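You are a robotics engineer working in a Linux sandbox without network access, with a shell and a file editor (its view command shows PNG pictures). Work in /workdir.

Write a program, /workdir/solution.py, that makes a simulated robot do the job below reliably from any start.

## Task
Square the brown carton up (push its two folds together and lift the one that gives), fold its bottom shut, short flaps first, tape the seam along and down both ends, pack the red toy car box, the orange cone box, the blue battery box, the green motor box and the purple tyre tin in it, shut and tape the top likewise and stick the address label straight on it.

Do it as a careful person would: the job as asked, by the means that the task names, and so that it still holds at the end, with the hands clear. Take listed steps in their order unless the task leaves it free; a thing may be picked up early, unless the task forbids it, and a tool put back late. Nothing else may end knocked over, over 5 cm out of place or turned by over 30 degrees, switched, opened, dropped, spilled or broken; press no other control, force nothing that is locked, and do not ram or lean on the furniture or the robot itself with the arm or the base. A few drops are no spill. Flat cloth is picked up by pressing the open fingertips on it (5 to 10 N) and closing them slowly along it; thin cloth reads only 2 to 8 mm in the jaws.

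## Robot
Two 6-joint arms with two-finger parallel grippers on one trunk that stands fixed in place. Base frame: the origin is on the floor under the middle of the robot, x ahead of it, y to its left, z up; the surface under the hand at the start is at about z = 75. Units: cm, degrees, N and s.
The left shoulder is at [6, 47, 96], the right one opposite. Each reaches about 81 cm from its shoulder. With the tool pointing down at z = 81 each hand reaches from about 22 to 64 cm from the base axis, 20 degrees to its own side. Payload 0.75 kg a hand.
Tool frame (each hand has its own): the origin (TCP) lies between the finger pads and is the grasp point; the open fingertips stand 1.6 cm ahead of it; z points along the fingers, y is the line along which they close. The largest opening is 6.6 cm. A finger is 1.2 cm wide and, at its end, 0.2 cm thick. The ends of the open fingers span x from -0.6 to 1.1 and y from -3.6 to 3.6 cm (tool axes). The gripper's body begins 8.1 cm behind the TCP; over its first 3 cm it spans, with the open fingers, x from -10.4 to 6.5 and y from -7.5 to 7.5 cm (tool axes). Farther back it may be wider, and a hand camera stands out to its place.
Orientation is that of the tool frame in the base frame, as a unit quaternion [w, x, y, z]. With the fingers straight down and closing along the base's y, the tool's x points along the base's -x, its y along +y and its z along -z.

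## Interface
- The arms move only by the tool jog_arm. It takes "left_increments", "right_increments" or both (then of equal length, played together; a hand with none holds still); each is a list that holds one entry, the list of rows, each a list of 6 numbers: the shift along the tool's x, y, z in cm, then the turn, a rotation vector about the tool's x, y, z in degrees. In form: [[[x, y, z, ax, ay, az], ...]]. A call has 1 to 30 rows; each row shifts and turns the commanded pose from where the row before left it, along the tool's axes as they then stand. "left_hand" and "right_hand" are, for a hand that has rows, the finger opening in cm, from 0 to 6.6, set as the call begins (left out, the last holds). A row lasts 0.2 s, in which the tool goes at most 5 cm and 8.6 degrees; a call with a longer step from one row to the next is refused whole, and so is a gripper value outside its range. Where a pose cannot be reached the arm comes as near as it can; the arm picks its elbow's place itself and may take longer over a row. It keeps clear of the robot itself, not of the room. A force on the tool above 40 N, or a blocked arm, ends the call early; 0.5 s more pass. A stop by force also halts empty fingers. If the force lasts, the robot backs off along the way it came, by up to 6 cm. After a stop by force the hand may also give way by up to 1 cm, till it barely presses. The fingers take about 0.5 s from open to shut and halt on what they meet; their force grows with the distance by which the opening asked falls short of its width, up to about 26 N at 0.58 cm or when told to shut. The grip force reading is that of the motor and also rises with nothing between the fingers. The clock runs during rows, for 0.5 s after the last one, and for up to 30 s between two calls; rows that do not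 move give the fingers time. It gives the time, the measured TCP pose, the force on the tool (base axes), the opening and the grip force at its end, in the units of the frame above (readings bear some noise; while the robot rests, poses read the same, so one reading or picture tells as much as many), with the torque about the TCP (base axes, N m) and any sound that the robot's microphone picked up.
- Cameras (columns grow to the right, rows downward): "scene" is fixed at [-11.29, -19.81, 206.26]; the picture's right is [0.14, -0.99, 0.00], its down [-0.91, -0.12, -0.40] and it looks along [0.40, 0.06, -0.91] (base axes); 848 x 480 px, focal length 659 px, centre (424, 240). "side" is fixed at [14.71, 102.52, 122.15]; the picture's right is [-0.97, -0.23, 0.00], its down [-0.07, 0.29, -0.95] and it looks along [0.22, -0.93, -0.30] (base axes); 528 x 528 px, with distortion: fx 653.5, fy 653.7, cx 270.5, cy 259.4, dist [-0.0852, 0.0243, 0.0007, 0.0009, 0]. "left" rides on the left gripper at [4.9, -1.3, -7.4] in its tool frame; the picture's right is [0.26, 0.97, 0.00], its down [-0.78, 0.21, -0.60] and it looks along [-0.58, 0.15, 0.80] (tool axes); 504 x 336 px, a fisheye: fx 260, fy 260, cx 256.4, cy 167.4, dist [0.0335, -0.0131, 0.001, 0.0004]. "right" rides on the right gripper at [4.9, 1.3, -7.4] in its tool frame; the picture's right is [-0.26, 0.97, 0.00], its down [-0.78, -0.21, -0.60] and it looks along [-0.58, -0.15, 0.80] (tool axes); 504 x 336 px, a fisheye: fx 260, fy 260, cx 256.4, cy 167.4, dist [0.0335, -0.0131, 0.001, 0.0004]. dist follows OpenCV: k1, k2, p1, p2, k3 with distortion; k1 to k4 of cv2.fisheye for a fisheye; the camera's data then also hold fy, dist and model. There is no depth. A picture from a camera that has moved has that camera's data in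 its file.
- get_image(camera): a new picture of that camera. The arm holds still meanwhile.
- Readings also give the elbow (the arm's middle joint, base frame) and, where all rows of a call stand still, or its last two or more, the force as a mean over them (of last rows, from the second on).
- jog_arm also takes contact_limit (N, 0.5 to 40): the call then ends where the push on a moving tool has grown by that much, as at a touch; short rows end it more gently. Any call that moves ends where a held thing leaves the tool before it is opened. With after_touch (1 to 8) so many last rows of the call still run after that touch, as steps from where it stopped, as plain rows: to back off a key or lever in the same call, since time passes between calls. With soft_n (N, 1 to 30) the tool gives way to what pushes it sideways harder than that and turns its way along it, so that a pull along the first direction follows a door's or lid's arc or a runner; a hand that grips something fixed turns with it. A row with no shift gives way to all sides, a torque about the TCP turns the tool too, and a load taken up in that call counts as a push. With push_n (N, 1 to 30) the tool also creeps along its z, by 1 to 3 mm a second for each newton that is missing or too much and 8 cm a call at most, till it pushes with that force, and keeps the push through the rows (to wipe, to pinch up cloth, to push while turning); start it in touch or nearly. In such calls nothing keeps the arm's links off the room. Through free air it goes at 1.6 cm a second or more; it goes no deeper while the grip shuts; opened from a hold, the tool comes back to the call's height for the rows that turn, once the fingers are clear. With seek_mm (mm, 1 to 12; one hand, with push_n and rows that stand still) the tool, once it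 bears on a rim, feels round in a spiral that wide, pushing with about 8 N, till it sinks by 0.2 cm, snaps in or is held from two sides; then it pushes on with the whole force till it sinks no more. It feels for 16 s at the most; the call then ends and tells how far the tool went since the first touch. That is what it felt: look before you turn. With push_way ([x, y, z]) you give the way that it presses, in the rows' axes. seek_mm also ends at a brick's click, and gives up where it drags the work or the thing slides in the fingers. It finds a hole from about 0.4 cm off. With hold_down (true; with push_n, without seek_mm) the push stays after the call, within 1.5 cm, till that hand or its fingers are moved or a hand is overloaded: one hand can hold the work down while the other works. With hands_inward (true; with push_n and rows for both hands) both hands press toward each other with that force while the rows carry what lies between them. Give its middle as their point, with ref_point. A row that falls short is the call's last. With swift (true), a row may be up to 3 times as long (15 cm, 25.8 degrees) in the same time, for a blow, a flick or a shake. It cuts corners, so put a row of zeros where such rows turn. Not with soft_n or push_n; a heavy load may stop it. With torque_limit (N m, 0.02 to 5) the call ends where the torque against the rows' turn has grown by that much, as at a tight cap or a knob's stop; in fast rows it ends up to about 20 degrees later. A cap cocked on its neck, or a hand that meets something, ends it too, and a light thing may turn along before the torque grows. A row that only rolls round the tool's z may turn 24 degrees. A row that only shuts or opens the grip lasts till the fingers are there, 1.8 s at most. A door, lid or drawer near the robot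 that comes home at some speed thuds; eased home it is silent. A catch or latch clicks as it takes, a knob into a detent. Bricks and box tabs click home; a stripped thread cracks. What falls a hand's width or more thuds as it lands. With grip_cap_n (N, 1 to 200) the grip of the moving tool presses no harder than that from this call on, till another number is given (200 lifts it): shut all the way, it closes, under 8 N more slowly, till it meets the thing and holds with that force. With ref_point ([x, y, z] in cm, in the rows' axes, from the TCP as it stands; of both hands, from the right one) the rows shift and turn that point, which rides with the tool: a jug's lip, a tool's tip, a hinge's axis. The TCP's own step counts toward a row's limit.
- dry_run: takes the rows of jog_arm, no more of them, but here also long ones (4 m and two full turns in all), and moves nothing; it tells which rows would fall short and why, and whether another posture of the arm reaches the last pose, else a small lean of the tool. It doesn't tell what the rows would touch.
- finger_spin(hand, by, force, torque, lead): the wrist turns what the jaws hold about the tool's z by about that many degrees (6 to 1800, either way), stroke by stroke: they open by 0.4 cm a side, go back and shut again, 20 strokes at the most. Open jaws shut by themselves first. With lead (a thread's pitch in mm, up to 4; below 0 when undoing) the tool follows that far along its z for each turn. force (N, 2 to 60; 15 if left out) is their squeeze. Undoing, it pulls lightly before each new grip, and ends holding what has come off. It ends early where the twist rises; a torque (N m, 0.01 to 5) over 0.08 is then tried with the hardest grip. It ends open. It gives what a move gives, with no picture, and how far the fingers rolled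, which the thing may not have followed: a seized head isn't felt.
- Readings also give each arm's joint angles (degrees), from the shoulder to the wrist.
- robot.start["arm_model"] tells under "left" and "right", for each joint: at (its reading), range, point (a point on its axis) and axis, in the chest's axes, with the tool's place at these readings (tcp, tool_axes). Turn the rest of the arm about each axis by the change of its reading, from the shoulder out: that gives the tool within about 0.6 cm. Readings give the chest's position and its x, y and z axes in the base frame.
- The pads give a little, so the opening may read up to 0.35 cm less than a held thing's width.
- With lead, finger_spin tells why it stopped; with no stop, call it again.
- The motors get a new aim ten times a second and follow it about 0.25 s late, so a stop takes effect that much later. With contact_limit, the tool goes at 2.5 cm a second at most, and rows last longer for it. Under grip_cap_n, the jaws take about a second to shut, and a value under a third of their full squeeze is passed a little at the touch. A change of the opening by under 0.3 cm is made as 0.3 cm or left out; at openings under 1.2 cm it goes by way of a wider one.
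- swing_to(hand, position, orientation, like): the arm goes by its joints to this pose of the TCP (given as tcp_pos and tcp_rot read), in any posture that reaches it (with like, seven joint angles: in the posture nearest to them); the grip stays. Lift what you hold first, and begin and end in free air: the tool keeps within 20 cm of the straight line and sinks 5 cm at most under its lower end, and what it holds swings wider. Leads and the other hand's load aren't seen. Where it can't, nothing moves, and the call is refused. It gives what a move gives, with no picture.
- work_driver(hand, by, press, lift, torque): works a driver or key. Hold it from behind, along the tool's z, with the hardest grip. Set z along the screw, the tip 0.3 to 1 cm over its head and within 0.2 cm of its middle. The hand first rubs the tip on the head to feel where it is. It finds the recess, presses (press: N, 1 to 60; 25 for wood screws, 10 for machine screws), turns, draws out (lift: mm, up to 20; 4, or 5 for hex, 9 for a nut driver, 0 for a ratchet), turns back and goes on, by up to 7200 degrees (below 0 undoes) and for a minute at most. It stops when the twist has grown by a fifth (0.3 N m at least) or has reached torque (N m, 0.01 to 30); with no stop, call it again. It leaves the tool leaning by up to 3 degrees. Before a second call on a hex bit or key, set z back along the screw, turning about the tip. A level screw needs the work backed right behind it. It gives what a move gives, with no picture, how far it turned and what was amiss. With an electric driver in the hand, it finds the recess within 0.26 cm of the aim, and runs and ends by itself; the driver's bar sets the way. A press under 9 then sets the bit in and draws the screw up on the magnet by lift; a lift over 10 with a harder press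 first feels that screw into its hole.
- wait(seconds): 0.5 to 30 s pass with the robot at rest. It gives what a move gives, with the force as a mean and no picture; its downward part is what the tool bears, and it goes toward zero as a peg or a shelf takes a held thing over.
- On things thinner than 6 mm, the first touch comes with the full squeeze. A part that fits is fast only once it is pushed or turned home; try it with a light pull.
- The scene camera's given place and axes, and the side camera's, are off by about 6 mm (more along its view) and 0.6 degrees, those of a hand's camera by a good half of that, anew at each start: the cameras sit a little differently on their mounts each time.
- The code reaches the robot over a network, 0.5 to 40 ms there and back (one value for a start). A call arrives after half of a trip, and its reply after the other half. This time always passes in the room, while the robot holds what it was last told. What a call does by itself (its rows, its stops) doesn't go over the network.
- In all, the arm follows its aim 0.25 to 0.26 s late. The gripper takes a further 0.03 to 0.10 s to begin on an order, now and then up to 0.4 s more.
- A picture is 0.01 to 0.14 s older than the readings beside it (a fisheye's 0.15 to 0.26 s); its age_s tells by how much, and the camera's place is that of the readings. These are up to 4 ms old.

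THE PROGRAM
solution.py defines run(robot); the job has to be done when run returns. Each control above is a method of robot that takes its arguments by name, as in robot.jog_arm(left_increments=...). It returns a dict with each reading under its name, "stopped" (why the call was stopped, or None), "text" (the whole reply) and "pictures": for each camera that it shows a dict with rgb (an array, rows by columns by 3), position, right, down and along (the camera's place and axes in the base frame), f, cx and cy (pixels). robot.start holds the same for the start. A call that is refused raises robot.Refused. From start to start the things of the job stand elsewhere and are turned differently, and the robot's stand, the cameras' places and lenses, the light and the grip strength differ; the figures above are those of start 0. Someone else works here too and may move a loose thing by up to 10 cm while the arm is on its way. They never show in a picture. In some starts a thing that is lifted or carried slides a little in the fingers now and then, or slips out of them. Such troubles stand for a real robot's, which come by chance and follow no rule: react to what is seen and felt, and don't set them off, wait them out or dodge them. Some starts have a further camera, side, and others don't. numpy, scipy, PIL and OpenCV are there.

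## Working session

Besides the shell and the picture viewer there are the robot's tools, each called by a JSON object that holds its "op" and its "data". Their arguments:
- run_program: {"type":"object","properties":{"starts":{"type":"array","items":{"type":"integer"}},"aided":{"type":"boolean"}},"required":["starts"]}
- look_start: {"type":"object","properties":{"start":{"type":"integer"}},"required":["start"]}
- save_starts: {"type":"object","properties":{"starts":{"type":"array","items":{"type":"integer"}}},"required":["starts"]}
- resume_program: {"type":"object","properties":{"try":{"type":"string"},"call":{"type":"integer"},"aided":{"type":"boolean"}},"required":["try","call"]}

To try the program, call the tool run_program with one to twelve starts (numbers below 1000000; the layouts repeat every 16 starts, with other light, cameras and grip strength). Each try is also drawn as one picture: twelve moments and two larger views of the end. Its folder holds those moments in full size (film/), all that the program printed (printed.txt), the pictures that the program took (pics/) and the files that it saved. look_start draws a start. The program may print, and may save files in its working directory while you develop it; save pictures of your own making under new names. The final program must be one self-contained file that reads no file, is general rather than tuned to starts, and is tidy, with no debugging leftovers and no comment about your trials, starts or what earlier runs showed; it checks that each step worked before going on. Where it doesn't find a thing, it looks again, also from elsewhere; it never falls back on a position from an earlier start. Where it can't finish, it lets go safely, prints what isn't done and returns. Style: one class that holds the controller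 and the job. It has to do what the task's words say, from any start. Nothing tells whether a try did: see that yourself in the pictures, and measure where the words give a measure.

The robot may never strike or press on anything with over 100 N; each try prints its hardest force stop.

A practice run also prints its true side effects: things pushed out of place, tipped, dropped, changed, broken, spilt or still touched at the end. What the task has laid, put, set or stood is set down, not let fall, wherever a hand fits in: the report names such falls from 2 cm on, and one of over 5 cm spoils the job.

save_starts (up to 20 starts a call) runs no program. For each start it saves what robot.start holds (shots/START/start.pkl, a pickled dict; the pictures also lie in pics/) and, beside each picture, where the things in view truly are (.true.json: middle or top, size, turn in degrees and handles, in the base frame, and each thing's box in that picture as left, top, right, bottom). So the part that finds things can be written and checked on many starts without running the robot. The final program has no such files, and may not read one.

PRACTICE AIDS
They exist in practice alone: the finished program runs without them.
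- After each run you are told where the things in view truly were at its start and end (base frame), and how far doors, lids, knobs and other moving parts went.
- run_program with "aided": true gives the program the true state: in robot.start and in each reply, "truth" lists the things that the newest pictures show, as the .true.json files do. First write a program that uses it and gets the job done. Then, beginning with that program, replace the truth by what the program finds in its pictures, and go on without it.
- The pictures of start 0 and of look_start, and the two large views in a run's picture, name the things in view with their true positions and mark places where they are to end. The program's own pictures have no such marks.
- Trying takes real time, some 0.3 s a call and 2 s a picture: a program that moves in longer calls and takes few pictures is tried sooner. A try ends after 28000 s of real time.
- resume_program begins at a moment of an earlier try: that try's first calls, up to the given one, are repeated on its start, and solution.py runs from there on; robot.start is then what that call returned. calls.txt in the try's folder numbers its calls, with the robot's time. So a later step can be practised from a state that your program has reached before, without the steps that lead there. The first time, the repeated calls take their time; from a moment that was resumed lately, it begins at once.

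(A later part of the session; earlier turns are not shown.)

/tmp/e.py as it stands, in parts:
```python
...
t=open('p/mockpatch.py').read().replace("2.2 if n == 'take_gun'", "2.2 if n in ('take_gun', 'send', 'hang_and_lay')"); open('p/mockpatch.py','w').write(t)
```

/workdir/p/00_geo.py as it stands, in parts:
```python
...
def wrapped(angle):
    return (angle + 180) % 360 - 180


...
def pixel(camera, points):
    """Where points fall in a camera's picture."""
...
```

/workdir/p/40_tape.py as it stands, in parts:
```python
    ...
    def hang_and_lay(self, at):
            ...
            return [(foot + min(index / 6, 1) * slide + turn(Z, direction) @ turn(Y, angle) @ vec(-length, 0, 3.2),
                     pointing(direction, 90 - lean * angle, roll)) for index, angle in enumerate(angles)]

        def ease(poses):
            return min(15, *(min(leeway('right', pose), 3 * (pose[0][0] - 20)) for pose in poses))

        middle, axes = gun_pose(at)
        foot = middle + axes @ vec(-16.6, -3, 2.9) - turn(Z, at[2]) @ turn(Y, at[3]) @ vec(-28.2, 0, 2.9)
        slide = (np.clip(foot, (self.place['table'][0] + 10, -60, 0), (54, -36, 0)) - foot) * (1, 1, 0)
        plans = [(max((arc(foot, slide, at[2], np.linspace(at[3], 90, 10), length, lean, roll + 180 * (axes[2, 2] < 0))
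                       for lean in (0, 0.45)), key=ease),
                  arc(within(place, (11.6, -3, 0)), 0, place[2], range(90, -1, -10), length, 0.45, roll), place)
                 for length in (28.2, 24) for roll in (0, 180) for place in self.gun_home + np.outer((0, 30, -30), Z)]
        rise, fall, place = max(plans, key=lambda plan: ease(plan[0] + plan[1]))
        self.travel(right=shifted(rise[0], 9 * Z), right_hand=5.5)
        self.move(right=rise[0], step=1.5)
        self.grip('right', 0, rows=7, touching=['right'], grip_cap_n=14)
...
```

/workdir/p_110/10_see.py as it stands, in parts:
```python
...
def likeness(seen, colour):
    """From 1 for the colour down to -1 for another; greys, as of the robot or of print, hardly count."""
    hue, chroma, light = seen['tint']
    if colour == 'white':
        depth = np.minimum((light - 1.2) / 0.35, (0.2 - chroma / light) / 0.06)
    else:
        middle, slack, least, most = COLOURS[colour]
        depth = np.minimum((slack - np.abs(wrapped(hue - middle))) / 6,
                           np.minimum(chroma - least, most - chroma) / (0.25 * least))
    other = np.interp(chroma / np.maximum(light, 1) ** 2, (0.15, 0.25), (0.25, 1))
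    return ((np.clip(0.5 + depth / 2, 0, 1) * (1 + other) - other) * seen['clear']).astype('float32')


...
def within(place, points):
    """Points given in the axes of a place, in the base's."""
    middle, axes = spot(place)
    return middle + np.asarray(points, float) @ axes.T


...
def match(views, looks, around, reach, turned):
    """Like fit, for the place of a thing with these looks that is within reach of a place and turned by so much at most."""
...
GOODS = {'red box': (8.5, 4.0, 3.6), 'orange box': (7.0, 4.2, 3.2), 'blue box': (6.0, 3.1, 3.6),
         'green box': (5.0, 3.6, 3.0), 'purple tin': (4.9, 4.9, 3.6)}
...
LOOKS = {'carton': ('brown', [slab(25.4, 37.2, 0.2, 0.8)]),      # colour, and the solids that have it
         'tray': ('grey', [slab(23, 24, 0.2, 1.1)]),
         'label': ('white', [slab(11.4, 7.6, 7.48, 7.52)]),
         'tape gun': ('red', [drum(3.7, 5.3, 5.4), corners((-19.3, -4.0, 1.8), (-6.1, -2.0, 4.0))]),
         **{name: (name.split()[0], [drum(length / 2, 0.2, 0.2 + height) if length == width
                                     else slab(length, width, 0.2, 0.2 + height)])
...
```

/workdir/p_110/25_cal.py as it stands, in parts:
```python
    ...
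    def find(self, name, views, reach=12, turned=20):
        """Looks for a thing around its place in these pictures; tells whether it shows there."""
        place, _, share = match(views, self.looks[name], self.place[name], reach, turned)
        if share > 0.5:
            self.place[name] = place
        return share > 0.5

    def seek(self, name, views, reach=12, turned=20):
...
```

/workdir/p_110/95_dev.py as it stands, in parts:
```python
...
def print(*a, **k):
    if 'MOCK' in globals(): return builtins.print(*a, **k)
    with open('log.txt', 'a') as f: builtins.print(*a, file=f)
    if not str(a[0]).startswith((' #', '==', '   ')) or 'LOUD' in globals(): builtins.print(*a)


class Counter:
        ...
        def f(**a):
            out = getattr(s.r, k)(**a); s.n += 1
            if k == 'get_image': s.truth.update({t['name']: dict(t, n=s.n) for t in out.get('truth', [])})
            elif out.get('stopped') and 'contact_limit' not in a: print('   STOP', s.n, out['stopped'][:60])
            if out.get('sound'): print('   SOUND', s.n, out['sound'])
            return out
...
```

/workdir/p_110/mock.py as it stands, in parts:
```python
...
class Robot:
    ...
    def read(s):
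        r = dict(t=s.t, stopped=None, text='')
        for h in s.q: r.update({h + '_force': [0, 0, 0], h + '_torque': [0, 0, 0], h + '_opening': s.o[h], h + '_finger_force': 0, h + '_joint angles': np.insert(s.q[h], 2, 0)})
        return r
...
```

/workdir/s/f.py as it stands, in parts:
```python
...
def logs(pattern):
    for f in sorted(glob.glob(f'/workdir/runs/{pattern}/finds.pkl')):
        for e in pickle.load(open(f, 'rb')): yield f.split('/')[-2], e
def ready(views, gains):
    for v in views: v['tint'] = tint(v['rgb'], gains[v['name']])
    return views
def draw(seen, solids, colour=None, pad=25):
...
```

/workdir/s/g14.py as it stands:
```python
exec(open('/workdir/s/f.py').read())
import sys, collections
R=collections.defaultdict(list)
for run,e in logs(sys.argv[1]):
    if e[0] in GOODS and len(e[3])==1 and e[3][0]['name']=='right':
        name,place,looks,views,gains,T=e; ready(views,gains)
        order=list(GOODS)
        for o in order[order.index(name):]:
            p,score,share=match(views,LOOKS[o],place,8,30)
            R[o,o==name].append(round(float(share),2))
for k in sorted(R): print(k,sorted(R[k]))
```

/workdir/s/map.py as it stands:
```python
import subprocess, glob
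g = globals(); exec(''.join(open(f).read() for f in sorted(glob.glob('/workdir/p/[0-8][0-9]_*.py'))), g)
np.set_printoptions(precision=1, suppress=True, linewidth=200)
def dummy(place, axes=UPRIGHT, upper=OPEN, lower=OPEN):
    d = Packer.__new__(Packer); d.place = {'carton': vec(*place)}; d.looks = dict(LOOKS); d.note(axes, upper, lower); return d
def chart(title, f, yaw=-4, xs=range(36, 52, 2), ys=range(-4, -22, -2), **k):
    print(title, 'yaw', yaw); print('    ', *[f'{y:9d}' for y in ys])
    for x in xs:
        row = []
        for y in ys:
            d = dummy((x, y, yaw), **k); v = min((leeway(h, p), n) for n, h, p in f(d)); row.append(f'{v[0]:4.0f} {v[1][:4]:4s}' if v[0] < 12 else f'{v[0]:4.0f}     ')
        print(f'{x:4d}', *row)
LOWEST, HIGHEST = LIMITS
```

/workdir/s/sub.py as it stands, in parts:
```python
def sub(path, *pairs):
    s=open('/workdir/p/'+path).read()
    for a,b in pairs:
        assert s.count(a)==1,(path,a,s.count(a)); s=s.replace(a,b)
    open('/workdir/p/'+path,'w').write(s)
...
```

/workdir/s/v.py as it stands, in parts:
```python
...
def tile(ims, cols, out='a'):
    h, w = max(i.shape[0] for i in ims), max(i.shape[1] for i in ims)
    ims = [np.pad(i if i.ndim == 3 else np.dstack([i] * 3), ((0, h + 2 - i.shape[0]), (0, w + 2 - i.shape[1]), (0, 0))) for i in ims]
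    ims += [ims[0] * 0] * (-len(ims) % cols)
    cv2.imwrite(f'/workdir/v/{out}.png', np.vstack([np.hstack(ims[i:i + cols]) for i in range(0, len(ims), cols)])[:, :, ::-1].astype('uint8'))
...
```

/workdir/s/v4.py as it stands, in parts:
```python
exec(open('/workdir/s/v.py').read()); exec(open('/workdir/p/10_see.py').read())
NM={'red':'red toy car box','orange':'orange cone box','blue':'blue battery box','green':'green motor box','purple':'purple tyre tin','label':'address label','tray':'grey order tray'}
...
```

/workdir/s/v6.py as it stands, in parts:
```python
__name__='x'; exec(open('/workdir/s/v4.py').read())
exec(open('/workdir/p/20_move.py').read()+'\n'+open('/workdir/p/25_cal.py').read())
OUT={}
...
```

```bash
cd /workdir && cat > s/g15.py <<'E'
exec(open('/workdir/s/f.py').read())
import sys
ims=[]
for run,e in logs(sys.argv[1]):
    if e[0] in ('red box','orange box') and len(e[3])==1 and e[3][0]['name']=='right':
        name,place,looks,views,gains,T=e; ready(views,gains); v=views[0]
        p,score,share=match(views,LOOKS['orange box'],place,8,30)
        S=[within(p,q) for q in LOOKS['orange box'][1]]
        for c in (None,'orange'): ims.append(cv2.resize(draw(v,S,c,70),None,fx=.7,fy=.7,interpolation=cv2.INTER_AREA))
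        u,w=pixel(v,within(p,(-2.5,0,3.4))).astype(int); print(run,name,[np.round(np.median(t[w-4:w+5,u-4:u+5]),2) for t in v['tint']])
tile(ims,6)
E
python s/g15.py '1[01][12]_*'
```

```text
111_start0 red box [np.float32(41.66), np.float64(0.8), np.float64(0.24)]
111_start0 orange box [np.float32(43.69), np.float64(0.69), np.float64(0.35)]
111_start1 red box [np.float32(44.74), np.float64(0.75), np.float64(0.31)]
111_start1 orange box [np.float32(45.81), np.float64(0.76), np.float64(0.3)]
111_start2 red box [np.float32(43.39), np.float64(0.74), np.float64(0.29)]
111_start2 orange box [np.float32(43.92), np.float64(0.7), np.float64(0.32)]
111_start4 red box [np.float32(43.68), np.float64(0.64), np.float64(0.26)]
111_start4 orange box [np.float32(25.96), np.float64(0.72), np.float64(0.51)]
```

View /workdir/v/a.png

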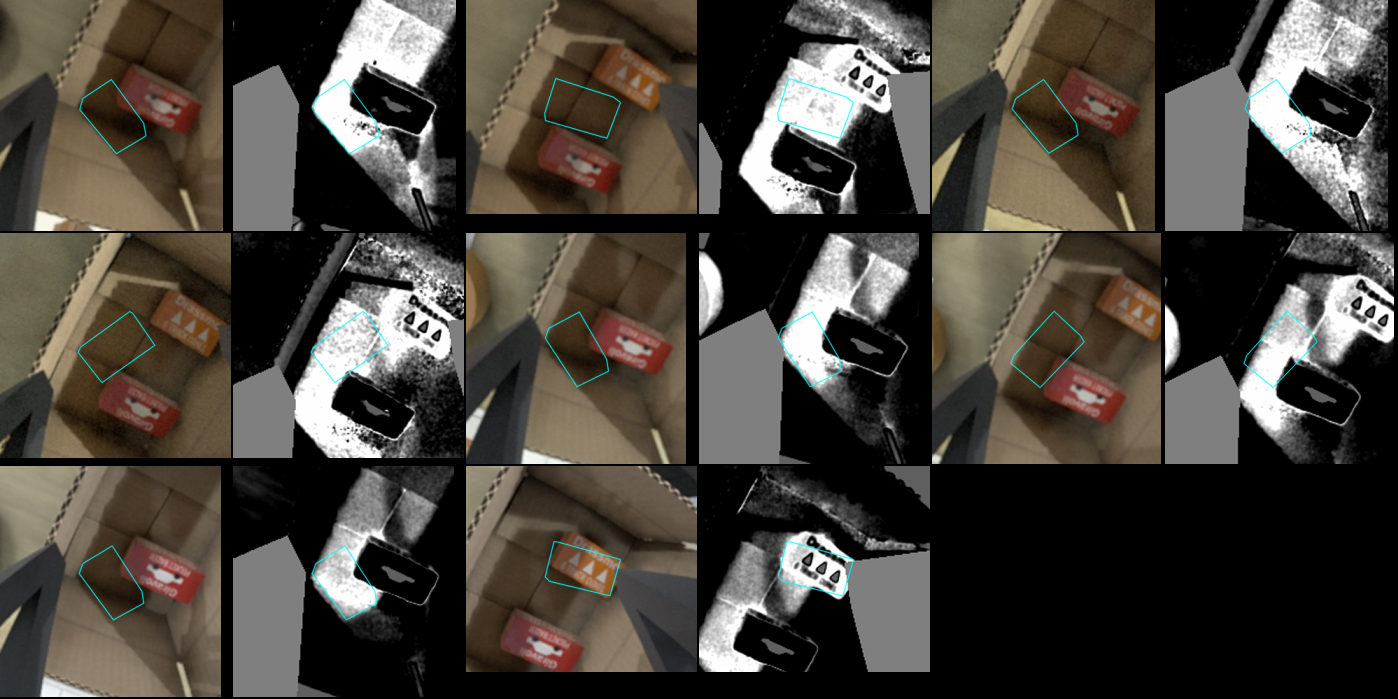

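```bash
cd /workdir && cat > /tmp/e.py <<'E'
exec(open('s/sub.py').read())
sub('10_see.py',
("""        depth = np.minimum((slack - np.abs(wrapped(hue - middle))) / 6,
                           np.minimum(chroma - least, most - chroma) / (0.25 * least))
""","""        depth = np.minimum((slack - np.abs(wrapped(hue - middle))) / 6,
                           np.minimum(chroma - least, most - chroma) / (0.25 * least))
    if colour == 'orange':      # card in deep shade is as vivid, but yellower
        depth = np.minimum(depth, (np.interp(light, (0.5, 0.85), (35, 65)) - hue) / 6)
"""))
sub('25_cal.py',("""        if share > 0.5:
            self.place[name] = place
        return share > 0.5
""","""        shows = share > (0.3 if name in GOODS else 0.5)
        if shows:
            self.place[name] = place
        return shows
"""))
sub('40_tape.py',("(self.place['table'][0] + 10, -60, 0), (54, -36, 0))","(self.place['table'][0] + 10, -55, 0), (50, -36, 0))"))
E
python /tmp/e.py; p/b; python s/g14.py '1[01][12]_*'; python s/fall.py | cut -c1-150
```

```text
('blue box', False) [0.0, 0.0, 0.0, 0.0, 0.0, 0.0, 0.0, 0.0]
('blue box', True) [0.43, 0.51, 0.53, 0.54]
('green box', False) [0.0, 0.0, 0.0, 0.0, 0.0, 0.0, 0.0, 0.0, 0.0, 0.0, 0.0, 0.0]
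('green box', True) [0.87, 0.88, 0.89]
('orange box', False) [0.0, 0.0, 0.17, 0.29]
('orange box', True) [0.69, 0.71, 0.73, 0.77]
('purple tin', False) [0.0, 0.0, 0.0, 0.0, 0.0, 0.0, 0.0, 0.0, 0.0, 0.0, 0.0, 0.0, 0.0, 0.0, 0.0]
('purple tin', True) [0.75, 0.77, 0.9]
('red box', True) [0.76, 0.78, 0.79, 0.82]
213 240
0 [ 50. -65. 131.   0.   0.] [ 63. -76.] (1288, 'hand cannot reach [ 60. -72.  87.]')
0 [ 53. -41. -94.   0. 180.] [ 57. -24.] (1288, 'hand cannot reach [ 57. -24.  99.]')
0 [  56.  -57. -142.    0.    0.] [ 68. -45.] (1288, 'hand cannot reach [ 62. -48. 100.]')
0 [ 57. -71. 131.   0.   0.] [ 70. -82.] (1288, 'hand cannot reach [ 70. -82.  87.]')
0 [ 57. -66. 170.   0. 180.] [ 73. -72.] (1288, 'hand cannot reach [ 73. -72.  87.]')
0 [ 50. -71.  93.   0.   0.] [ 53. -88.] (1288, 'hand cannot reach [ 53. -84.  87.]')
0 [ 56. -69. 123.   0. 180.] [ 62. -85.] (1288, 'hand cannot reach [ 62. -85.  87.]')
0 [  55.  -63. -135.    0.  180.] [ 69. -53.] (1288, 'hand cannot reach [ 66. -56.  87.]')
1 [  44.  -34. -128.    0.  180.] [ 56. -23.] (1288, 'hand cannot reach [ 56. -26. 103.]')
1 [ 56. -39. 139.   0.   0.] [ 70. -48.] (1288, 'hand cannot reach [ 70. -48.  87.]')
1 [ 53. -69. 117.   0.   0.] [ 63. -83.] (1288, 'hand cannot reach [ 63. -83.  87.]')
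2 [ 53. -57. 171.   0. 180.] [ 69. -62.] (1288, 'hand cannot reach [ 69. -62.  87.]')
2 [  57.  -70. -105.    0.  180.] [ 64. -54.] (1288, 'hand cannot reach [ 59. -56. 107.]')
2 [ 52. -70. 172.   0. 180.] [ 68. -75.] (1288, 'hand cannot reach [ 68. -75.  87.]')
2 [ 57. -48. 168.   0.   0.] [ 74. -48.] (1288, 'hand cannot reach [ 74. -48.  87.]')
8 [  56.  -64. -175.    0.    0.] [ 72. -60.] (1288, 'hand cannot reach [ 72. -60.  87.]')
12 [ 57. -35. 137.   0.   0.] [ 71. -44.] (1288, 'hand cannot reach [ 71. -44.  87.]')
12 [ 56. -46. 134.   0.   0.] [ 70. -56.] (1288, 'hand cannot reach [ 70. -56.  87.]')
12 [ 52. -71. 160.   0. 180.] [ 67. -80.] (1288, 'hand cannot reach [ 67. -80.  87.]')
12 [ 53. -42. 162.   0.   0.] [ 70. -45.] (1288, 'hand cannot reach [ 66. -43.  87.]')
12 [  56.  -39. -143.    0.    0.] [ 68. -27.] (1288, 'hand cannot reach [ 68. -27.  87.]')
12 [  54.  -52. -152.    0.  180.] [ 71. -47.] (1288, 'hand cannot reach [ 71. -47.  87.]')
15 [ 53. -50. 159.   0. 180.] [ 68. -59.] (1288, 'hand cannot reach [ 64. -57.  94.]')
15 [ 55. -53. 168.   0.   0.] [ 72. -54.] (1288, 'hand cannot reach [ 72. -54.  87.]')
15 [ 57. -41. 133.   0. 180.] [ 66. -55.] (1288, 'hand cannot reach [ 64. -52.  96.]')
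15 [  58.  -56. -104.    0.  180.] [ 65. -41.] (1288, 'hand cannot reach [ 63. -45.  99.]')
15 [ 56. -32. 118.   0.   0.] [ 67. -45.] (1288, 'hand cannot reach [ 62. -44. 100.]')
```

```bash
cd /workdir && sed -i 's/(0.3 if name in GOODS else 0.5)/(0.35 if name in GOODS else 0.5)/' p/25_cal.py && sed -i 's/(0.5, 0.85), (35, 65))/(0.5, 0.85), (34, 65))/' p/10_see.py && p/b && python s/g14.py '1[01][12]_*' | grep orange && N=10 python p/mock.py 3 | tail -3; echo "TRIES = 4" >> solution.py; rm -rf p_116; cp -r p p_116
```

```text
('orange box', False) [0.0, 0.0, 0.13, 0.26]
('orange box', True) [0.65, 0.71, 0.71, 0.77]
12 taping its top lim=((17.0,r,1,1443),3) arms=((1.6,1355),3) room=((-1.8,r,1227,tabl),3) speed=((-11.1,r,1443),3)
13 g the label on lim=((21.5,l,1,1617),3) arms=((1.6,1616),3) room=((1.9,l,1625,plat),3) speed=((-9.5,l,1581),3)
time 1053
```

{"op": "run_program", "data": {"starts": [3,5,7,8,10,11,13,14], "aided": true}}

```text
start 3: the program ran to its end; ended at 1522 s after 872 calls; force stops 0; side effects: none; picture: runs/116_start3/film.png
truly, at the start (base frame, cm): brown carton middle [38.3, -6.0, 75.2], turned -101.0 degrees; red toy car box middle [32.7, 24.3, 77.2], turned -90.0 degrees; brown carton inside top [33.9, -5.2, 82.8], turned -101.0 degrees; orange cone box middle [40.1, 24.7, 77.0], turned -90.0 degrees; blue battery box middle [47.0, 21.5, 77.2], turned -90.0 degrees; green motor box middle [41.1, 13.5, 76.9], turned -90.0 degrees; purple tyre tin middle [33.1, 13.1, 77.2], turned -90.0 degrees; address label middle [59.4, 12.7, 82.5], turned -83.0 degrees; grey order tray middle [39.5, 19.5, 75.6], turned -90.0 degrees; brown carton front bottom flap middle [29.6, -4.3, 75.2], turned to 0.0 degrees (shut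 90.0, open 0.0); brown carton left wall middle [39.0, -2.6, 75.8], turned to 2.0 degrees (shut 90.0, open 0.0); brown carton left bottom flap middle [30.6, -0.9, 75.8], turned to 0.0 degrees (shut 90.0, open 0.0); brown carton back wall middle [35.4, -20.7, 76.1], turned to 178.0 degrees (shut 90.0, open 0.0); brown carton back bottom flap middle [26.7, -19.0, 76.1], turned to 0.0 degrees (shut 90.0, open 0.0); brown carton right wall middle [34.7, -24.2, 75.4], turned to 2.0 degrees (shut 90.0, open 0.0); brown carton front top flap middle [47.0, -7.7, 75.2], turned to 0.0 degrees (shut 90.0, open 0.0)
truly, at the end (base frame, cm): brown carton middle [41.5, -5.9, 80.2], turned -15.0 degrees; red toy car box middle [45.7, -11.7, 77.5], turned -105.0 degrees; brown carton inside top [39.5, -13.3, 75.8], turned -15.0 degrees; orange cone box middle [34.5, -8.0, 77.3], turned 72.0 degrees; blue battery box middle [40.3, -9.5, 77.1], turned -106.0 degrees; green motor box middle [33.0, -16.5, 77.2], turned -105.0 degrees; purple tyre tin middle [38.7, -17.7, 77.1], turned 104.0 degrees; address label middle [40.3, -11.5, 85.6], turned -105.0 degrees; brown carton left top flap middle [32.5, -11.4, 84.9], turned to 90.0 degrees (shut 90.0, open 0.0); brown carton left wall middle [28.8, -10.4, 80.2], turned to 89.1 degrees (shut 90.0, open 0.0); brown carton back top flap middle [38.7, -17.1, 85.4], turned to 89.0 degrees (shut 90.0, open 0.0); brown carton back wall middle [37.7, -20.8, 80.2], turned to 90.9 degrees (shut 90.0, open 0.0); brown carton left bottom flap middle [32.5, -11.4, 75.5], turned to 89.7 degrees (shut 90.0, open 0.0); brown carton front top flap middle [40.5, -9.6, 85.3], turned to 90.3 degrees (shut 90.0, open 0.0); grey order tray middle [39.5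, 19.5, 75.6], turned -90.0 degrees; brown carton back bottom flap middle [38.7, -17.1, 75.2], turned to 90.0 degrees (shut 90.0, open 0.0)
truly, parts that move: brown carton front bottom flap turns from 90 (shut) to 0 (open) degrees: 0 at the start, -2.8 to 90.4 on the way, 90 at the end; brown carton left wall turns from 90 (shut) to 0 (open) degrees: 2 at the start, 2 to 91.4 on the way, 89.1 at the end; brown carton left bottom flap turns from 90 (shut) to 0 (open) degrees: 0 at the start, 0 to 111.8 on the way, 89.7 at the end; brown carton back wall turns from 90 (shut) to 0 (open) degrees: 178 at the start, 88.6 to 178 on the way, 90.9 at the end; brown carton back bottom flap turns from 90 (shut) to 0 (open) degrees: 0 at the start, -2.3 to 90.3 on the way, 90 at the end; brown carton right wall turns from 90 (shut) to 0 (open) degrees: 2 at the start, 2 to 91.4 on the way, 89.1 at the end; brown carton front top flap turns from 90 (shut) to 0 (open) degrees: 0 at the start, -3.1 to 90.4 on the way, 90.3 at the end; brown carton right bottom flap turns from 90 (shut) to 0 (open) degrees: -0 at the start, -0 to 90.4 on the way, 89.7 at the end
ALL DONE

start 5: the program ran to its end; ended at 1551 s after 742 calls; force stops 0; side effects: none; picture: runs/116_start5/film.png
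truly, at the start (base frame, cm): brown carton middle [46.0, -13.6, 75.2], turned -85.0 degrees; red toy car box middle [37.7, 19.3, 77.2], turned -90.0 degrees; brown carton inside top [41.5, -14.0, 82.8], turned -85.0 degrees; orange cone box middle [45.1, 19.7, 77.0], turned -90.0 degrees; blue battery box middle [52.0, 16.5, 77.2], turned -90.0 degrees; green motor box middle [46.1, 8.5, 76.9], turned -90.0 degrees; purple tyre tin middle [38.1, 8.1, 77.2], turned -90.0 degrees; address label middle [62.8, 7.4, 82.5], turned -91.0 degrees; grey order tray middle [44.5, 14.5, 75.6], turned -90.0 degrees; brown carton left bottom flap middle [37.2, -10.9, 75.8], turned to 0.0 degrees (shut 90.0, open 0.0); brown carton front bottom flap middle [37.1, -14.4, 75.2], turned to 0.0 degrees (shut 90.0, open 0.0); brown carton left wall middle [45.7, -10.1, 75.8], turned to 2.0 degrees (shut 90.0, open 0.0); brown carton back bottom flap middle [38.5, -29.3, 76.1], turned to 0.0 degrees (shut 90.0, open 0.0); label feeder middle [65.4, 7.3, 78.7], turned -91.0 degrees; brown carton right bottom flap middle [39.2, -32.8, 75.4], turned to -0.0 degrees (shut 90.0, open 0.0); brown carton back wall middle [47.3, -28.5, 76.1], turned to 178.0 degrees (shut 90.0, open 0.0)
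truly, at the end (base frame, cm): brown carton middle [42.4, -4.0, 87.6], turned 171.0 degrees; red toy car box middle [37.7, 19.3, 77.2], turned -90.0 degrees; brown carton inside top [41.2, -11.6, 92.1], turned 171.0 degrees; orange cone box middle [45.1, 19.7, 77.0], turned -90.0 degrees; blue battery box middle [52.0, 16.5, 77.2], turned -90.0 degrees; green motor box middle [46.1, 8.5, 76.9], turned -90.0 degrees; purple tyre tin middle [38.1, 8.1, 77.2], turned -90.0 degrees; address label middle [62.8, 7.4, 82.5], turned -91.0 degrees; brown carton front bottom flap middle [41.8, -7.8, 92.7], turned to 90.3 degrees (shut 90.0, open 0.0); brown carton left bottom flap middle [48.3, -12.6, 92.3], turned to 90.0 degrees (shut 90.0, open 0.0); brown carton back bottom flap middle [40.2, -15.4, 93.0], turned to 85.4 degrees (shut 90.0, open 0.0); brown carton right bottom flap middle [33.7, -10.5, 92.3], turned to 90.0 degrees (shut 90.0, open 0.0); brown carton left wall middle [52.1, -13.3, 87.6], turned to 88.4 degrees (shut 90.0, open 0.0); brown carton right wall middle [30.0, -9.9, 87.6], turned to 88.4 degrees (shut 90.0, open 0.0); brown carton back wall middle [39.6, -19.1, 87.6], turned to 91.6 degrees (shut 90.0, open 0.0); brown carton front top flap middle [42.4, -4.1, 78.8], turned to 1.3 degrees (shut 90.0, open 0.0)
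truly, parts that move: brown carton left bottom flap turns from 90 (shut) to 0 (open) degrees: 0 at the start, 0 to 111.3 on the way, 90 at the end; brown carton front bottom flap turns from 90 (shut) to 0 (open) degrees: 0 at the start, -3.4 to 90.4 on the way, 90.3 at the end; brown carton left wall turns from 90 (shut) to 0 (open) degrees: 2 at the start, 2 to 91.6 on the way, 88.4 at the end; brown carton back bottom flap turns from 90 (shut) to 0 (open) degrees: 0 at the start, -1.5 to 90.3 on the way, 85.4 at the end; brown carton right bottom flap turns from 90 (shut) to 0 (open) degrees: -0 at the start, -0 to 100 on the way, 90 at the end; brown carton back wall turns from 90 (shut) to 0 (open) degrees: 178 at the start, 88.4 to 178 on the way, 91.6 at the end; brown carton left top flap turns from 90 (shut) to 0 (open) degrees: 0 at the start, 0 to 0 on the way, 0 at the end; brown carton front top flap turns from 90 (shut) to 0 (open) degrees: 0 at the start, 0 to 2 on the way, 1.3 at the end
While taping its bottom: some of the tape is missing
While taping its bottom: some of the tape is missing
While taping its bottom: some of the tape is missing
While taping its bottom: the tape gun has slipped
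FAIL taping its bottom 742

start 7: the program ran to its end; ended at 2229 s after 1225 calls; force stops 0; side effects: parcel gun is still touched; picture: runs/116_start7/film.png
truly, at the start (base frame, cm): brown carton middle [43.2, -3.4, 75.2], turned -74.0 degrees; red toy car box middle [32.9, 17.5, 77.2], turned -9.0 degrees; brown carton inside top [38.9, -4.6, 82.8], turned -74.0 degrees; orange cone box middle [33.7, 24.9, 77.0], turned -9.0 degrees; blue battery box middle [37.9, 31.2, 77.2], turned -9.0 degrees; green motor box middle [44.9, 24.1, 76.9], turned -9.0 degrees; purple tyre tin middle [44.0, 16.2, 77.2], turned -9.0 degrees; address label middle [60.9, 18.4, 82.5], turned -97.0 degrees; grey order tray middle [38.7, 23.5, 75.6], turned -9.0 degrees; remote control middle [61.2, 44.0, 76.3], turned -86.0 degrees; plastic pot plant middle [61.4, 53.4, 82.3], turned -90.0 degrees; brown carton left bottom flap middle [34.1, -2.3, 75.8], turned to 0.0 degrees (shut 90.0, open 0.0); brown carton front bottom flap middle [34.7, -5.8, 75.2], turned to 0.0 degrees (shut 90.0, open 0.0); label feeder middle [63.5, 18.1, 78.7], turned -97.0 degrees; brown carton left wall middle [42.3, 0.0, 75.8], turned to 2.0 degrees (shut 90.0, open 0.0); plush bee middle [71.7, 31.7, 77.8]
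truly, at the end (base frame, cm): brown carton middle [50.7, 10.7, 80.2], turned -4.0 degrees; red toy car box middle [56.6, 5.7, 77.5], turned -90.0 degrees; brown carton inside top [50.2, 3.1, 75.8], turned -4.0 degrees; orange cone box middle [45.2, 7.4, 77.3], turned 86.0 degrees; blue battery box middle [50.7, 7.5, 77.1], turned 85.0 degrees; green motor box middle [45.6, -0.3, 77.2], turned -93.0 degrees; purple tyre tin middle [50.9, 0.6, 77.1], turned -10.0 degrees; address label middle [60.9, 18.4, 82.5], turned -97.0 degrees; red tape gun middle [61.8, -4.4, 97.9], turned -76.0 degrees; brown carton back top flap middle [50.1, -3.6, 89.0], turned to 15.3 degrees (shut 90.0, open 0.0); brown carton right top flap middle [57.7, 2.4, 85.2], turned to 85.9 degrees (shut 90.0, open 0.0); brown carton front top flap middle [50.5, 7.7, 87.7], turned to 51.4 degrees (shut 90.0, open 0.0); brown carton right wall middle [61.5, 2.2, 80.2], turned to 88.5 degrees (shut 90.0, open 0.0); brown carton back wall middle [50.0, -4.6, 80.2], turned to 91.5 degrees (shut 90.0, open 0.0); brown carton left top flap middle [43.0, 3.6, 85.0], turned to 88.2 degrees (shut 90.0, open 0.0); carton leaflet middle [74.8, -12.4, 88.3], turned -90.0 degrees
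truly, parts that move: brown carton left bottom flap turns from 90 (shut) to 0 (open) degrees: 0 at the start, 0 to 112.5 on the way, 89.7 at the end; brown carton front bottom flap turns from 90 (shut) to 0 (open) degrees: 0 at the start, -3.5 to 90.4 on the way, 90 at the end; brown carton left wall turns from 90 (shut) to 0 (open) degrees: 2 at the start, 2 to 90 on the way, 88.5 at the end; brown carton back bottom flap turns from 90 (shut) to 0 (open) degrees: 0 at the start, -1.5 to 90.4 on the way, 90 at the end; brown carton right bottom flap turns from 90 (shut) to 0 (open) degrees: -0 at the start, -0 to 92.4 on the way, 89.7 at the end; brown carton left top flap turns from 90 (shut) to 0 (open) degrees: 0 at the start, 0 to 111.2 on the way, 88.2 at the end; brown carton front top flap turns from 90 (shut) to 0 (open) degrees: 0 at the start, -4.5 to 90.6 on the way, 51.4 at the end; brown carton back wall turns from 90 (shut) to 0 (open) degrees: 178 at the start, 90 to 178 on the way, 91.5 at the end
While taping its bottom: some of the tape is missing
While taping its bottom: some of the tape is missing
While packing the red box: the red box is not between the fingers
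While taping its top: an arm was stopped on its way (None)
While taping its top: the right hand cannot reach [ 60.  -2. 107.]
While taping its top: the right hand cannot reach [ 59.  -1. 109.]
While taping its top: the right hand cannot reach [ 59.  -2. 109.]
FAIL taping its top 1225

start 8: the program ran to its end; ended at 3431 s after 1745 calls; force stops 0; side effects: none; picture: runs/116_start8/film.png
truly, at the start (base frame, cm): brown carton middle [37.6, -4.0, 75.2], turned -58.0 degrees; red toy car box middle [27.7, 29.3, 77.2], turned -90.0 degrees; brown carton inside top [33.8, -6.3, 82.8], turned -58.0 degrees; orange cone box middle [35.1, 29.7, 77.0], turned -90.0 degrees; blue battery box middle [42.0, 26.5, 77.2], turned -90.0 degrees; green motor box middle [36.1, 18.5, 76.9], turned -90.0 degrees; purple tyre tin middle [28.1, 18.1, 77.2], turned -90.0 degrees; address label middle [56.8, 17.8, 82.5], turned -97.0 degrees; brown carton left wall middle [35.7, -1.0, 75.8], turned to 2.0 degrees (shut 90.0, open 0.0); brown carton left bottom flap middle [28.5, -5.4, 75.8], turned to 0.0 degrees (shut 90.0, open 0.0); brown carton front bottom flap middle [30.0, -8.6, 75.2], turned to 0.0 degrees (shut 90.0, open 0.0); brown carton left top flap middle [43.0, 3.5, 75.8], turned to 0.0 degrees (shut 90.0, open 0.0); brown carton front top flap middle [45.1, 0.7, 75.2], turned to 0.0 degrees (shut 90.0, open 0.0); grey order tray middle [34.5, 24.5, 75.6], turned -90.0 degrees; brown carton back wall middle [45.4, -16.7, 76.1], turned to 178.0 degrees (shut 90.0, open 0.0); brown carton back bottom flap middle [37.9, -21.4, 76.1], turned to 0.0 degrees (shut 90.0, open 0.0)
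truly, at the end (base frame, cm): brown carton middle [39.3, -5.9, 80.2], turned -8.0 degrees; red toy car box middle [44.8, -12.5, 77.5], turned 89.0 degrees; brown carton inside top [38.2, -13.5, 75.8], turned -8.0 degrees; orange cone box middle [33.2, -9.2, 77.3], turned 79.0 degrees; blue battery box middle [39.1, -9.4, 77.1], turned -97.0 degrees; green motor box middle [32.9, -16.0, 77.2], turned -100.0 degrees; purple tyre tin middle [38.9, -17.1, 77.2], turned 90.0 degrees; address label middle [56.8, 17.8, 82.5], turned -97.0 degrees; brown carton left wall middle [27.4, -12.0, 80.2], turned to 88.5 degrees (shut 90.0, open 0.0); brown carton left top flap middle [31.2, -12.4, 84.9], turned to 90.0 degrees (shut 90.0, open 0.0); brown carton left bottom flap middle [31.2, -12.4, 75.5], turned to 89.7 degrees (shut 90.0, open 0.0); brown carton back top flap middle [38.1, -17.4, 85.7], turned to 84.7 degrees (shut 90.0, open 0.0); brown carton back wall middle [37.5, -21.2, 80.2], turned to 91.5 degrees (shut 90.0, open 0.0); brown carton front top flap middle [38.8, -9.7, 85.3], turned to 90.3 degrees (shut 90.0, open 0.0); brown carton back bottom flap middle [38.1, -17.4, 75.2], turned to 90.0 degrees (shut 90.0, open 0.0); brown carton front bottom flap middle [38.8, -9.7, 75.2], turned to 90.0 degrees (shut 90.0, open 0.0)
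truly, parts that move: brown carton left wall turns from 90 (shut) to 0 (open) degrees: 2 at the start, 2 to 92.2 on the way, 88.5 at the end; brown carton left bottom flap turns from 90 (shut) to 0 (open) degrees: 0 at the start, 0 to 107.2 on the way, 89.7 at the end; brown carton front bottom flap turns from 90 (shut) to 0 (open) degrees: 0 at the start, -3.3 to 90.4 on the way, 90 at the end; brown carton left top flap turns from 90 (shut) to 0 (open) degrees: 0 at the start, 0 to 113 on the way, 90 at the end; brown carton front top flap turns from 90 (shut) to 0 (open) degrees: 0 at the start, -5.7 to 90.4 on the way, 90.3 at the end; brown carton back wall turns from 90 (shut) to 0 (open) degrees: 178 at the start, 87.8 to 178 on the way, 91.5 at the end; brown carton back bottom flap turns from 90 (shut) to 0 (open) degrees: 0 at the start, -1.5 to 90.4 on the way, 90 at the end; brown carton right bottom flap turns from 90 (shut) to 0 (open) degrees: -0 at the start, -0 to 90.1 on the way, 89.7 at the end
While taping its bottom: some of the tape is missing
While taping its bottom: some of the tape is missing
While packing the blue box: the blue box is not between the fingers
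While taping its top: some of the tape is missing
While taping its top: some of the tape is missing
While taping its top: some of the tape is missing
While taping its top: some of the tape is missing
FAIL taping its top 1745

start 10: the program ran to its end; ended at 2770 s after 1465 calls; force stops 0; side effects: none; picture: runs/116_start10/film.png
truly, at the start (base frame, cm): red toy car box middle [49.0, 25.5, 77.2], turned -179.0 degrees; brown carton inside top [45.6, -8.3, 82.8], turned -95.0 degrees; orange cone box middle [49.5, 18.1, 77.0], turned -179.0 degrees; blue battery box middle [46.5, 11.1, 77.2], turned -179.0 degrees; green motor box middle [38.4, 16.9, 76.9], turned -179.0 degrees; purple tyre tin middle [37.8, 24.9, 77.2], turned -179.0 degrees; address label middle [61.9, 7.8, 82.5], turned -93.0 degrees; grey order tray middle [44.3, 18.6, 75.6], turned -179.0 degrees; brown carton left bottom flap middle [41.9, -4.5, 75.8], turned to 0.0 degrees (shut 90.0, open 0.0); brown carton front bottom flap middle [41.2, -7.9, 75.2], turned to 0.0 degrees (shut 90.0, open 0.0); brown carton back bottom flap middle [39.8, -22.8, 76.1], turned to 0.0 degrees (shut 90.0, open 0.0); brown carton left wall middle [50.3, -5.2, 75.8], turned to 2.0 degrees (shut 90.0, open 0.0); brown carton right bottom flap middle [39.9, -26.4, 75.4], turned to -0.0 degrees (shut 90.0, open 0.0); brown carton back wall middle [48.6, -23.6, 76.1], turned to 178.0 degrees (shut 90.0, open 0.0); brown carton right wall middle [48.3, -27.2, 75.4], turned to 2.0 degrees (shut 90.0, open 0.0); brown carton left top flap middle [58.8, -6.0, 75.8], turned to 0.0 degrees (shut 90.0, open 0.0)
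truly, at the end (base frame, cm): brown carton middle [40.3, -18.4, 80.2], turned 175.0 degrees; red toy car box middle [35.9, -13.2, 77.5], turned 85.0 degrees; brown carton inside top [41.1, -10.7, 75.8], turned 175.0 degrees; orange cone box middle [47.1, -15.3, 77.3], turned 85.0 degrees; blue battery box middle [41.4, -15.3, 77.1], turned 85.0 degrees; green motor box middle [47.4, -9.3, 77.2], turned -95.0 degrees; purple tyre tin middle [40.0, -6.8, 77.1], turned -120.0 degrees; address label middle [41.1, -8.1, 85.7], turned -96.0 degrees; brown carton right top flap middle [33.6, -9.9, 84.9], turned to 89.9 degrees (shut 90.0, open 0.0); brown carton right wall middle [29.8, -9.6, 80.2], turned to 88.6 degrees (shut 90.0, open 0.0); brown carton front top flap middle [40.7, -14.6, 85.4], turned to 89.3 degrees (shut 90.0, open 0.0); brown carton right bottom flap middle [33.6, -9.9, 75.5], turned to 89.7 degrees (shut 90.0, open 0.0); brown carton back top flap middle [41.1, -6.8, 85.3], turned to 90.3 degrees (shut 90.0, open 0.0)
truly, parts that move: brown carton left bottom flap turns from 90 (shut) to 0 (open) degrees: 0 at the start, 0 to 113.4 on the way, 89.7 at the end; brown carton front bottom flap turns from 90 (shut) to 0 (open) degrees: 0 at the start, -3.3 to 90.4 on the way, 90 at the end; brown carton back bottom flap turns from 90 (shut) to 0 (open) degrees: 0 at the start, -1.5 to 90.4 on the way, 90 at the end; brown carton left wall turns from 90 (shut) to 0 (open) degrees: 2 at the start, 2 to 92.2 on the way, 88.6 at the end; brown carton right bottom flap turns from 90 (shut) to 0 (open) degrees: -0 at the start, -0 to 91.5 on the way, 89.7 at the end; brown carton back wall turns from 90 (shut) to 0 (open) degrees: 178 at the start,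 87.8 to 178 on the way, 91.4 at the end; brown carton right wall turns from 90 (shut) to 0 (open) degrees: 2 at the start, 2 to 92.2 on the way, 88.6 at the end; brown carton left top flap turns from 90 (shut) to 0 (open) degrees: 0 at the start, 0 to 111.8 on the way, 89.9 at the end
While folding its top shut: an arm was stopped on its way (stopped in row 7 (right hand): the arm was blocked (hand on something outside); the commanded pose is now the measured one)
While taping its top: some of the tape is missing
While taping its top: some of the tape is missing
While taping its top: some of the tape is missing
ALL DONE

start 11: the program ran to its end; ended at 3044 s after 1584 calls; force stops 3, the hardest at 45 N; side effects: none; picture: runs/116_start11/film.png
truly, at the start (base frame, cm): brown carton middle [41.1, -3.0, 75.2], turned -92.0 degrees; red toy car box middle [27.7, 29.3, 77.2], turned -90.0 degrees; brown carton inside top [36.6, -2.9, 82.8], turned -92.0 degrees; orange cone box middle [35.1, 29.7, 77.0], turned -90.0 degrees; blue battery box middle [42.0, 26.5, 77.2], turned -90.0 degrees; green motor box middle [36.1, 18.5, 76.9], turned -90.0 degrees; purple tyre tin middle [28.1, 18.1, 77.2], turned -90.0 degrees; address label middle [53.8, 17.8, 82.5], turned -86.0 degrees; grey order tray middle [34.5, 24.5, 75.6], turned -90.0 degrees; brown carton left bottom flap middle [32.7, 0.8, 75.8], turned to 0.0 degrees (shut 90.0, open 0.0); brown carton front bottom flap middle [32.2, -2.7, 75.2], turned to 0.0 degrees (shut 90.0, open 0.0); brown carton left wall middle [41.2, 0.5, 75.8], turned to 2.0 degrees (shut 90.0, open 0.0); label feeder middle [56.4, 18.0, 78.7], turned -86.0 degrees; remote control middle [56.2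, 44.0, 76.3], turned -86.0 degrees; brown carton back bottom flap middle [31.8, -17.7, 76.1], turned to 0.0 degrees (shut 90.0, open 0.0); brown carton left top flap middle [49.7, 0.2, 75.8], turned to 0.0 degrees (shut 90.0, open 0.0)
truly, at the end (base frame, cm): brown carton middle [37.7, -11.6, 80.2], turned -21.0 degrees; red toy car box middle [42.1, -18.2, 77.5], turned 72.0 degrees; brown carton inside top [34.9, -18.7, 75.8], turned -21.0 degrees; orange cone box middle [31.1, -13.8, 77.3], turned 63.0 degrees; blue battery box middle [37.1, -15.2, 77.2], turned 69.0 degrees; green motor box middle [29.2, -21.1, 77.2], turned 72.0 degrees; purple tyre tin middle [35.0, -22.1, 77.2], turned 76.0 degrees; address label middle [53.8, 17.8, 82.5], turned -86.0 degrees; brown carton left wall middle [24.6, -14.8, 80.2], turned to 88.4 degrees (shut 90.0, open 0.0); brown carton left top flap middle [28.2, -16.1, 84.9], turned to 90.0 degrees (shut 90.0, open 0.0); brown carton left bottom flap middle [28.2, -16.1, 75.5], turned to 89.7 degrees (shut 90.0, open 0.0); brown carton back top flap middle [33.9, -22.5, 85.3], turned to 90.2 degrees (shut 90.0, open 0.0); brown carton back wall middle [32.5, -26.0, 80.2], turned to 91.6 degrees (shut 90.0, open 0.0); brown carton front top flap middle [36.3, -15.1, 85.3], turned to 90.3 degrees (shut 90.0, open 0.0); brown carton back bottom flap middle [33.9, -22.5, 75.2], turned to 90.0 degrees (shut 90.0, open 0.0); brown carton front bottom flap middle [36.3, -15.1, 75.2], turned to 90.0 degrees (shut 90.0, open 0.0)
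truly, parts that move: brown carton left bottom flap turns from 90 (shut) to 0 (open) degrees: 0 at the start, 0 to 108 on the way, 89.7 at the end; brown carton front bottom flap turns from 90 (shut) to 0 (open) degrees: 0 at the start, -2.6 to 90.4 on the way, 90 at the end; brown carton left wall turns from 90 (shut) to 0 (open) degrees: 2 at the start, 2 to 91.5 on the way, 88.4 at the end; brown carton back bottom flap turns from 90 (shut) to 0 (open) degrees: 0 at the start, -1.5 to 90.3 on the way, 90 at the end; brown carton left top flap turns from 90 (shut) to 0 (open) degrees: 0 at the start, 0 to 114.3 on the way, 90 at the end; brown carton right bottom flap turns from 90 (shut) to 0 (open) degrees: -0 at the start, -0 to 108 on the way, 89.7 at the end; brown carton right wall turns from 90 (shut) to 0 (open) degrees: 2 at the start, 2 to 91.5 on the way, 88.4 at the end; brown carton back wall turns from 90 (shut) to 0 (open) degrees: 178 at the start, 88.5 to 178 on the way, 91.6 at the end
While packing the red box: an arm was stopped on its way (stopped in row 4 (left hand): the force on the tool passed its limit at 45 N (the readings are from after the stop); the commanded pose is now the measured one)
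While packing the red box: an arm was stopped on its way (stopped in row 4 (left hand): the force on the tool passed its limit at 40 N (the readings are from after the stop); the commanded pose is now the measured one)
While packing the orange box: an arm was stopped on its way (stopped in row 4 (left hand): the force on the tool passed its limit at 40 N (the readings are from after the stop); the commanded pose is now the measured one)
While folding its top shut: the left flap is jammed
While taping its top: some of the tape is missing
While taping its top: some of the tape is missing
While taping its top: some of the tape is missing
While taping its top: some of the tape is missing
FAIL taping its top 1584

start 13: the program ran to its end; ended at 1620 s after 772 calls; force stops 0; side effects: none; picture: runs/116_start13/film.png
truly, at the start (base frame, cm): brown carton middle [40.5, -11.4, 75.2], turned -84.0 degrees; red toy car box middle [32.7, 24.3, 77.2], turned -90.0 degrees; brown carton inside top [36.0, -11.9, 82.8], turned -84.0 degrees; orange cone box middle [40.1, 24.7, 77.0], turned -90.0 degrees; blue battery box middle [47.0, 21.5, 77.2], turned -90.0 degrees; green motor box middle [41.1, 13.5, 76.9], turned -90.0 degrees; purple tyre tin middle [33.1, 13.1, 77.2], turned -90.0 degrees; address label middle [60.9, 12.3, 82.5], turned -89.0 degrees; grey order tray middle [39.5, 19.5, 75.6], turned -90.0 degrees; brown carton left bottom flap middle [31.7, -8.8, 75.8], turned to 0.0 degrees (shut 90.0, open 0.0); brown carton front bottom flap middle [31.6, -12.3, 75.2], turned to 0.0 degrees (shut 90.0, open 0.0); brown carton left wall middle [40.1, -7.9, 75.8], turned to 2.0 degrees (shut 90.0, open 0.0); brown carton back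 bottom flap middle [33.1, -27.2, 76.1], turned to 0.0 degrees (shut 90.0, open 0.0); label feeder middle [63.5, 12.4, 78.7], turned -89.0 degrees; remote control middle [61.2, 39.0, 76.3], turned -86.0 degrees; brown carton left top flap middle [48.6, -7.1, 75.8], turned to 0.0 degrees (shut 90.0, open 0.0)
truly, at the end (base frame, cm): brown carton middle [43.0, -3.2, 87.6], turned 170.0 degrees; red toy car box middle [32.7, 24.3, 77.2], turned -90.0 degrees; brown carton inside top [41.7, -10.8, 92.1], turned 170.0 degrees; orange cone box middle [40.1, 24.7, 77.0], turned -90.0 degrees; blue battery box middle [47.0, 21.5, 77.2], turned -90.0 degrees; green motor box middle [41.1, 13.5, 76.9], turned -90.0 degrees; purple tyre tin middle [33.1, 13.1, 77.2], turned -90.0 degrees; address label middle [60.9, 12.3, 82.5], turned -89.0 degrees; brown carton right wall middle [30.5, -8.8, 87.6], turned to 88.8 degrees (shut 90.0, open 0.0); brown carton right bottom flap middle [34.3, -9.5, 92.3], turned to 90.0 degrees (shut 90.0, open 0.0); brown carton right top flap middle [30.5, -8.8, 79.2], turned to -0.0 degrees (shut 90.0, open 0.0); brown carton back bottom flap middle [40.7, -14.5, 92.7], turned to 90.3 degrees (shut 90.0, open 0.0); brown carton back wall middle [40.0, -18.3, 87.6], turned to 91.2 degrees (shut 90.0, open 0.0); brown carton front bottom flap middle [42.4, -7.0, 92.7], turned to 90.3 degrees (shut 90.0, open 0.0); brown carton back top flap middle [40.0, -18.4, 78.8], turned to -0.9 degrees (shut 90.0, open 0.0); brown carton left bottom flap middle [48.8, -12.0, 92.3], turned to 90.0 degrees (shut 90.0, open 0.0)
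truly, parts that move: brown carton left bottom flap turns from 90 (shut) to 0 (open) degrees: 0 at the start, 0 to 110.5 on the way, 90 at the end; brown carton front bottom flap turns from 90 (shut) to 0 (open) degrees: 0 at the start, -2.8 to 90.4 on the way, 90.3 at the end; brown carton left wall turns from 90 (shut) to 0 (open) degrees: 2 at the start, 2 to 90.6 on the way, 88.8 at the end; brown carton back bottom flap turns from 90 (shut) to 0 (open) degrees: 0 at the start, -2.5 to 90.4 on the way, 90.3 at the end; brown carton left top flap turns from 90 (shut) to 0 (open) degrees: 0 at the start, 0 to 0 on the way, 0 at the end; brown carton right bottom flap turns from 90 (shut) to 0 (open) degrees: -0 at the start, -0 to 90.1 on the way, 90 at the end; brown carton back wall turns from 90 (shut) to 0 (open) degrees: 178 at the start, 89.4 to 178 on the way, 91.2 at the end; brown carton right wall turns from 90 (shut) to 0 (open) degrees: 2 at the start, 2 to 90.6 on the way, 88.8 at the end
While taping its bottom: the tape gun has slipped
While taping its bottom: some of the tape is missing
While taping its bottom: some of the tape is missing
While taping its bottom: some of the tape is missing
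FAIL taping its bottom 772

start 14: the program ran to its end; ended at 1314 s after 768 calls; force stops 0; side effects: none; picture: runs/116_start14/film.png
truly, at the start (base frame, cm): brown carton middle [41.3, -11.4, 75.2], turned -90.0 degrees; red toy car box middle [32.7, 24.3, 77.2], turned -90.0 degrees; brown carton inside top [36.8, -11.4, 82.8], turned -90.0 degrees; orange cone box middle [40.1, 24.7, 77.0], turned -90.0 degrees; blue battery box middle [47.0, 21.5, 77.2], turned -90.0 degrees; green motor box middle [41.1, 13.5, 76.9], turned -90.0 degrees; purple tyre tin middle [33.1, 13.1, 77.2], turned -90.0 degrees; address label middle [58.7, 13.6, 82.5], turned -93.0 degrees; grey order tray middle [39.5, 19.5, 75.6], turned -90.0 degrees; brown carton left bottom flap middle [32.8, -7.9, 75.8], turned to 0.0 degrees (shut 90.0, open 0.0); brown carton left wall middle [41.3, -7.9, 75.8], turned to 2.0 degrees (shut 90.0, open 0.0); brown carton front bottom flap middle [32.4, -11.4, 75.2], turned to 0.0 degrees (shut 90.0, open 0.0); brown carton left top flap middle [49.8, -7.9, 75.8], turned to 0.0 degrees (shut 90.0, open 0.0); remote control middle [61.2, 39.0, 76.3], turned -86.0 degrees; label feeder middle [61.3, 13.5, 78.7], turned -93.0 degrees; brown carton front top flap middle [50.1, -11.4, 75.2], turned to 0.0 degrees (shut 90.0, open 0.0)
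truly, at the end (base frame, cm): brown carton middle [42.8, -6.3, 80.2], turned -24.0 degrees; red toy car box middle [46.3, -12.9, 77.5], turned -113.0 degrees; brown carton inside top [39.7, -13.3, 75.8], turned -24.0 degrees; orange cone box middle [35.4, -7.2, 77.3], turned 67.0 degrees; blue battery box middle [41.1, -9.1, 77.1], turned 65.0 degrees; green motor box middle [33.2, -15.0, 77.2], turned -113.0 degrees; purple tyre tin middle [39.6, -14.8, 77.1], turned -30.0 degrees; address label middle [40.6, -11.9, 85.5], turned -114.0 degrees; brown carton left top flap middle [33.1, -10.3, 84.9], turned to 90.0 degrees (shut 90.0, open 0.0); brown carton back top flap middle [38.3, -17.0, 85.3], turned to 90.0 degrees (shut 90.0, open 0.0); brown carton left wall middle [29.6, -8.8, 80.2], turned to 88.9 degrees (shut 90.0, open 0.0); brown carton back wall middle [36.8, -20.4, 80.2], turned to 91.1 degrees (shut 90.0, open 0.0); brown carton left bottom flap middle [33.1, -10.3, 75.5], turned to 89.7 degrees (shut 90.0, open 0.0); brown carton front top flap middle [41.3, -9.8, 85.3], turned to 90.3 degrees (shut 90.0, open 0.0); brown carton back bottom flap middle [38.3, -17.0, 75.2], turned to 90.0 degrees (shut 90.0, open 0.0); grey order tray middle [39.5, 19.5, 75.6], turned -90.0 degrees
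truly, parts that move: brown carton left bottom flap turns from 90 (shut) to 0 (open) degrees: 0 at the start, 0 to 110.2 on the way, 89.7 at the end; brown carton left wall turns from 90 (shut) to 0 (open) degrees: 2 at the start, 2 to 91.2 on the way, 88.9 at the end; brown carton front bottom flap turns from 90 (shut) to 0 (open) degrees: 0 at the start, -2.7 to 90.4 on the way, 90 at the end; brown carton left top flap turns from 90 (shut) to 0 (open) degrees: 0 at the start, 0 to 114.4 on the way, 90 at the end; brown carton front top flap turns from 90 (shut) to 0 (open) degrees: 0 at the start, -2.9 to 90.4 on the way, 90.3 at the end; brown carton back bottom flap turns from 90 (shut) to 0 (open) degrees: 0 at the start, -2.5 to 90.3 on the way, 90 at the end; brown carton right bottom flap turns from 90 (shut) to 0 (open) degrees: -0 at the start, -0 to 91.4 on the way, 89.7 at the end; brown carton back wall turns from 90 (shut) to 0 (open) degrees: 178 at the start, 88.8 to 178 on the way, 91.1 at the end
ALL DONE
```

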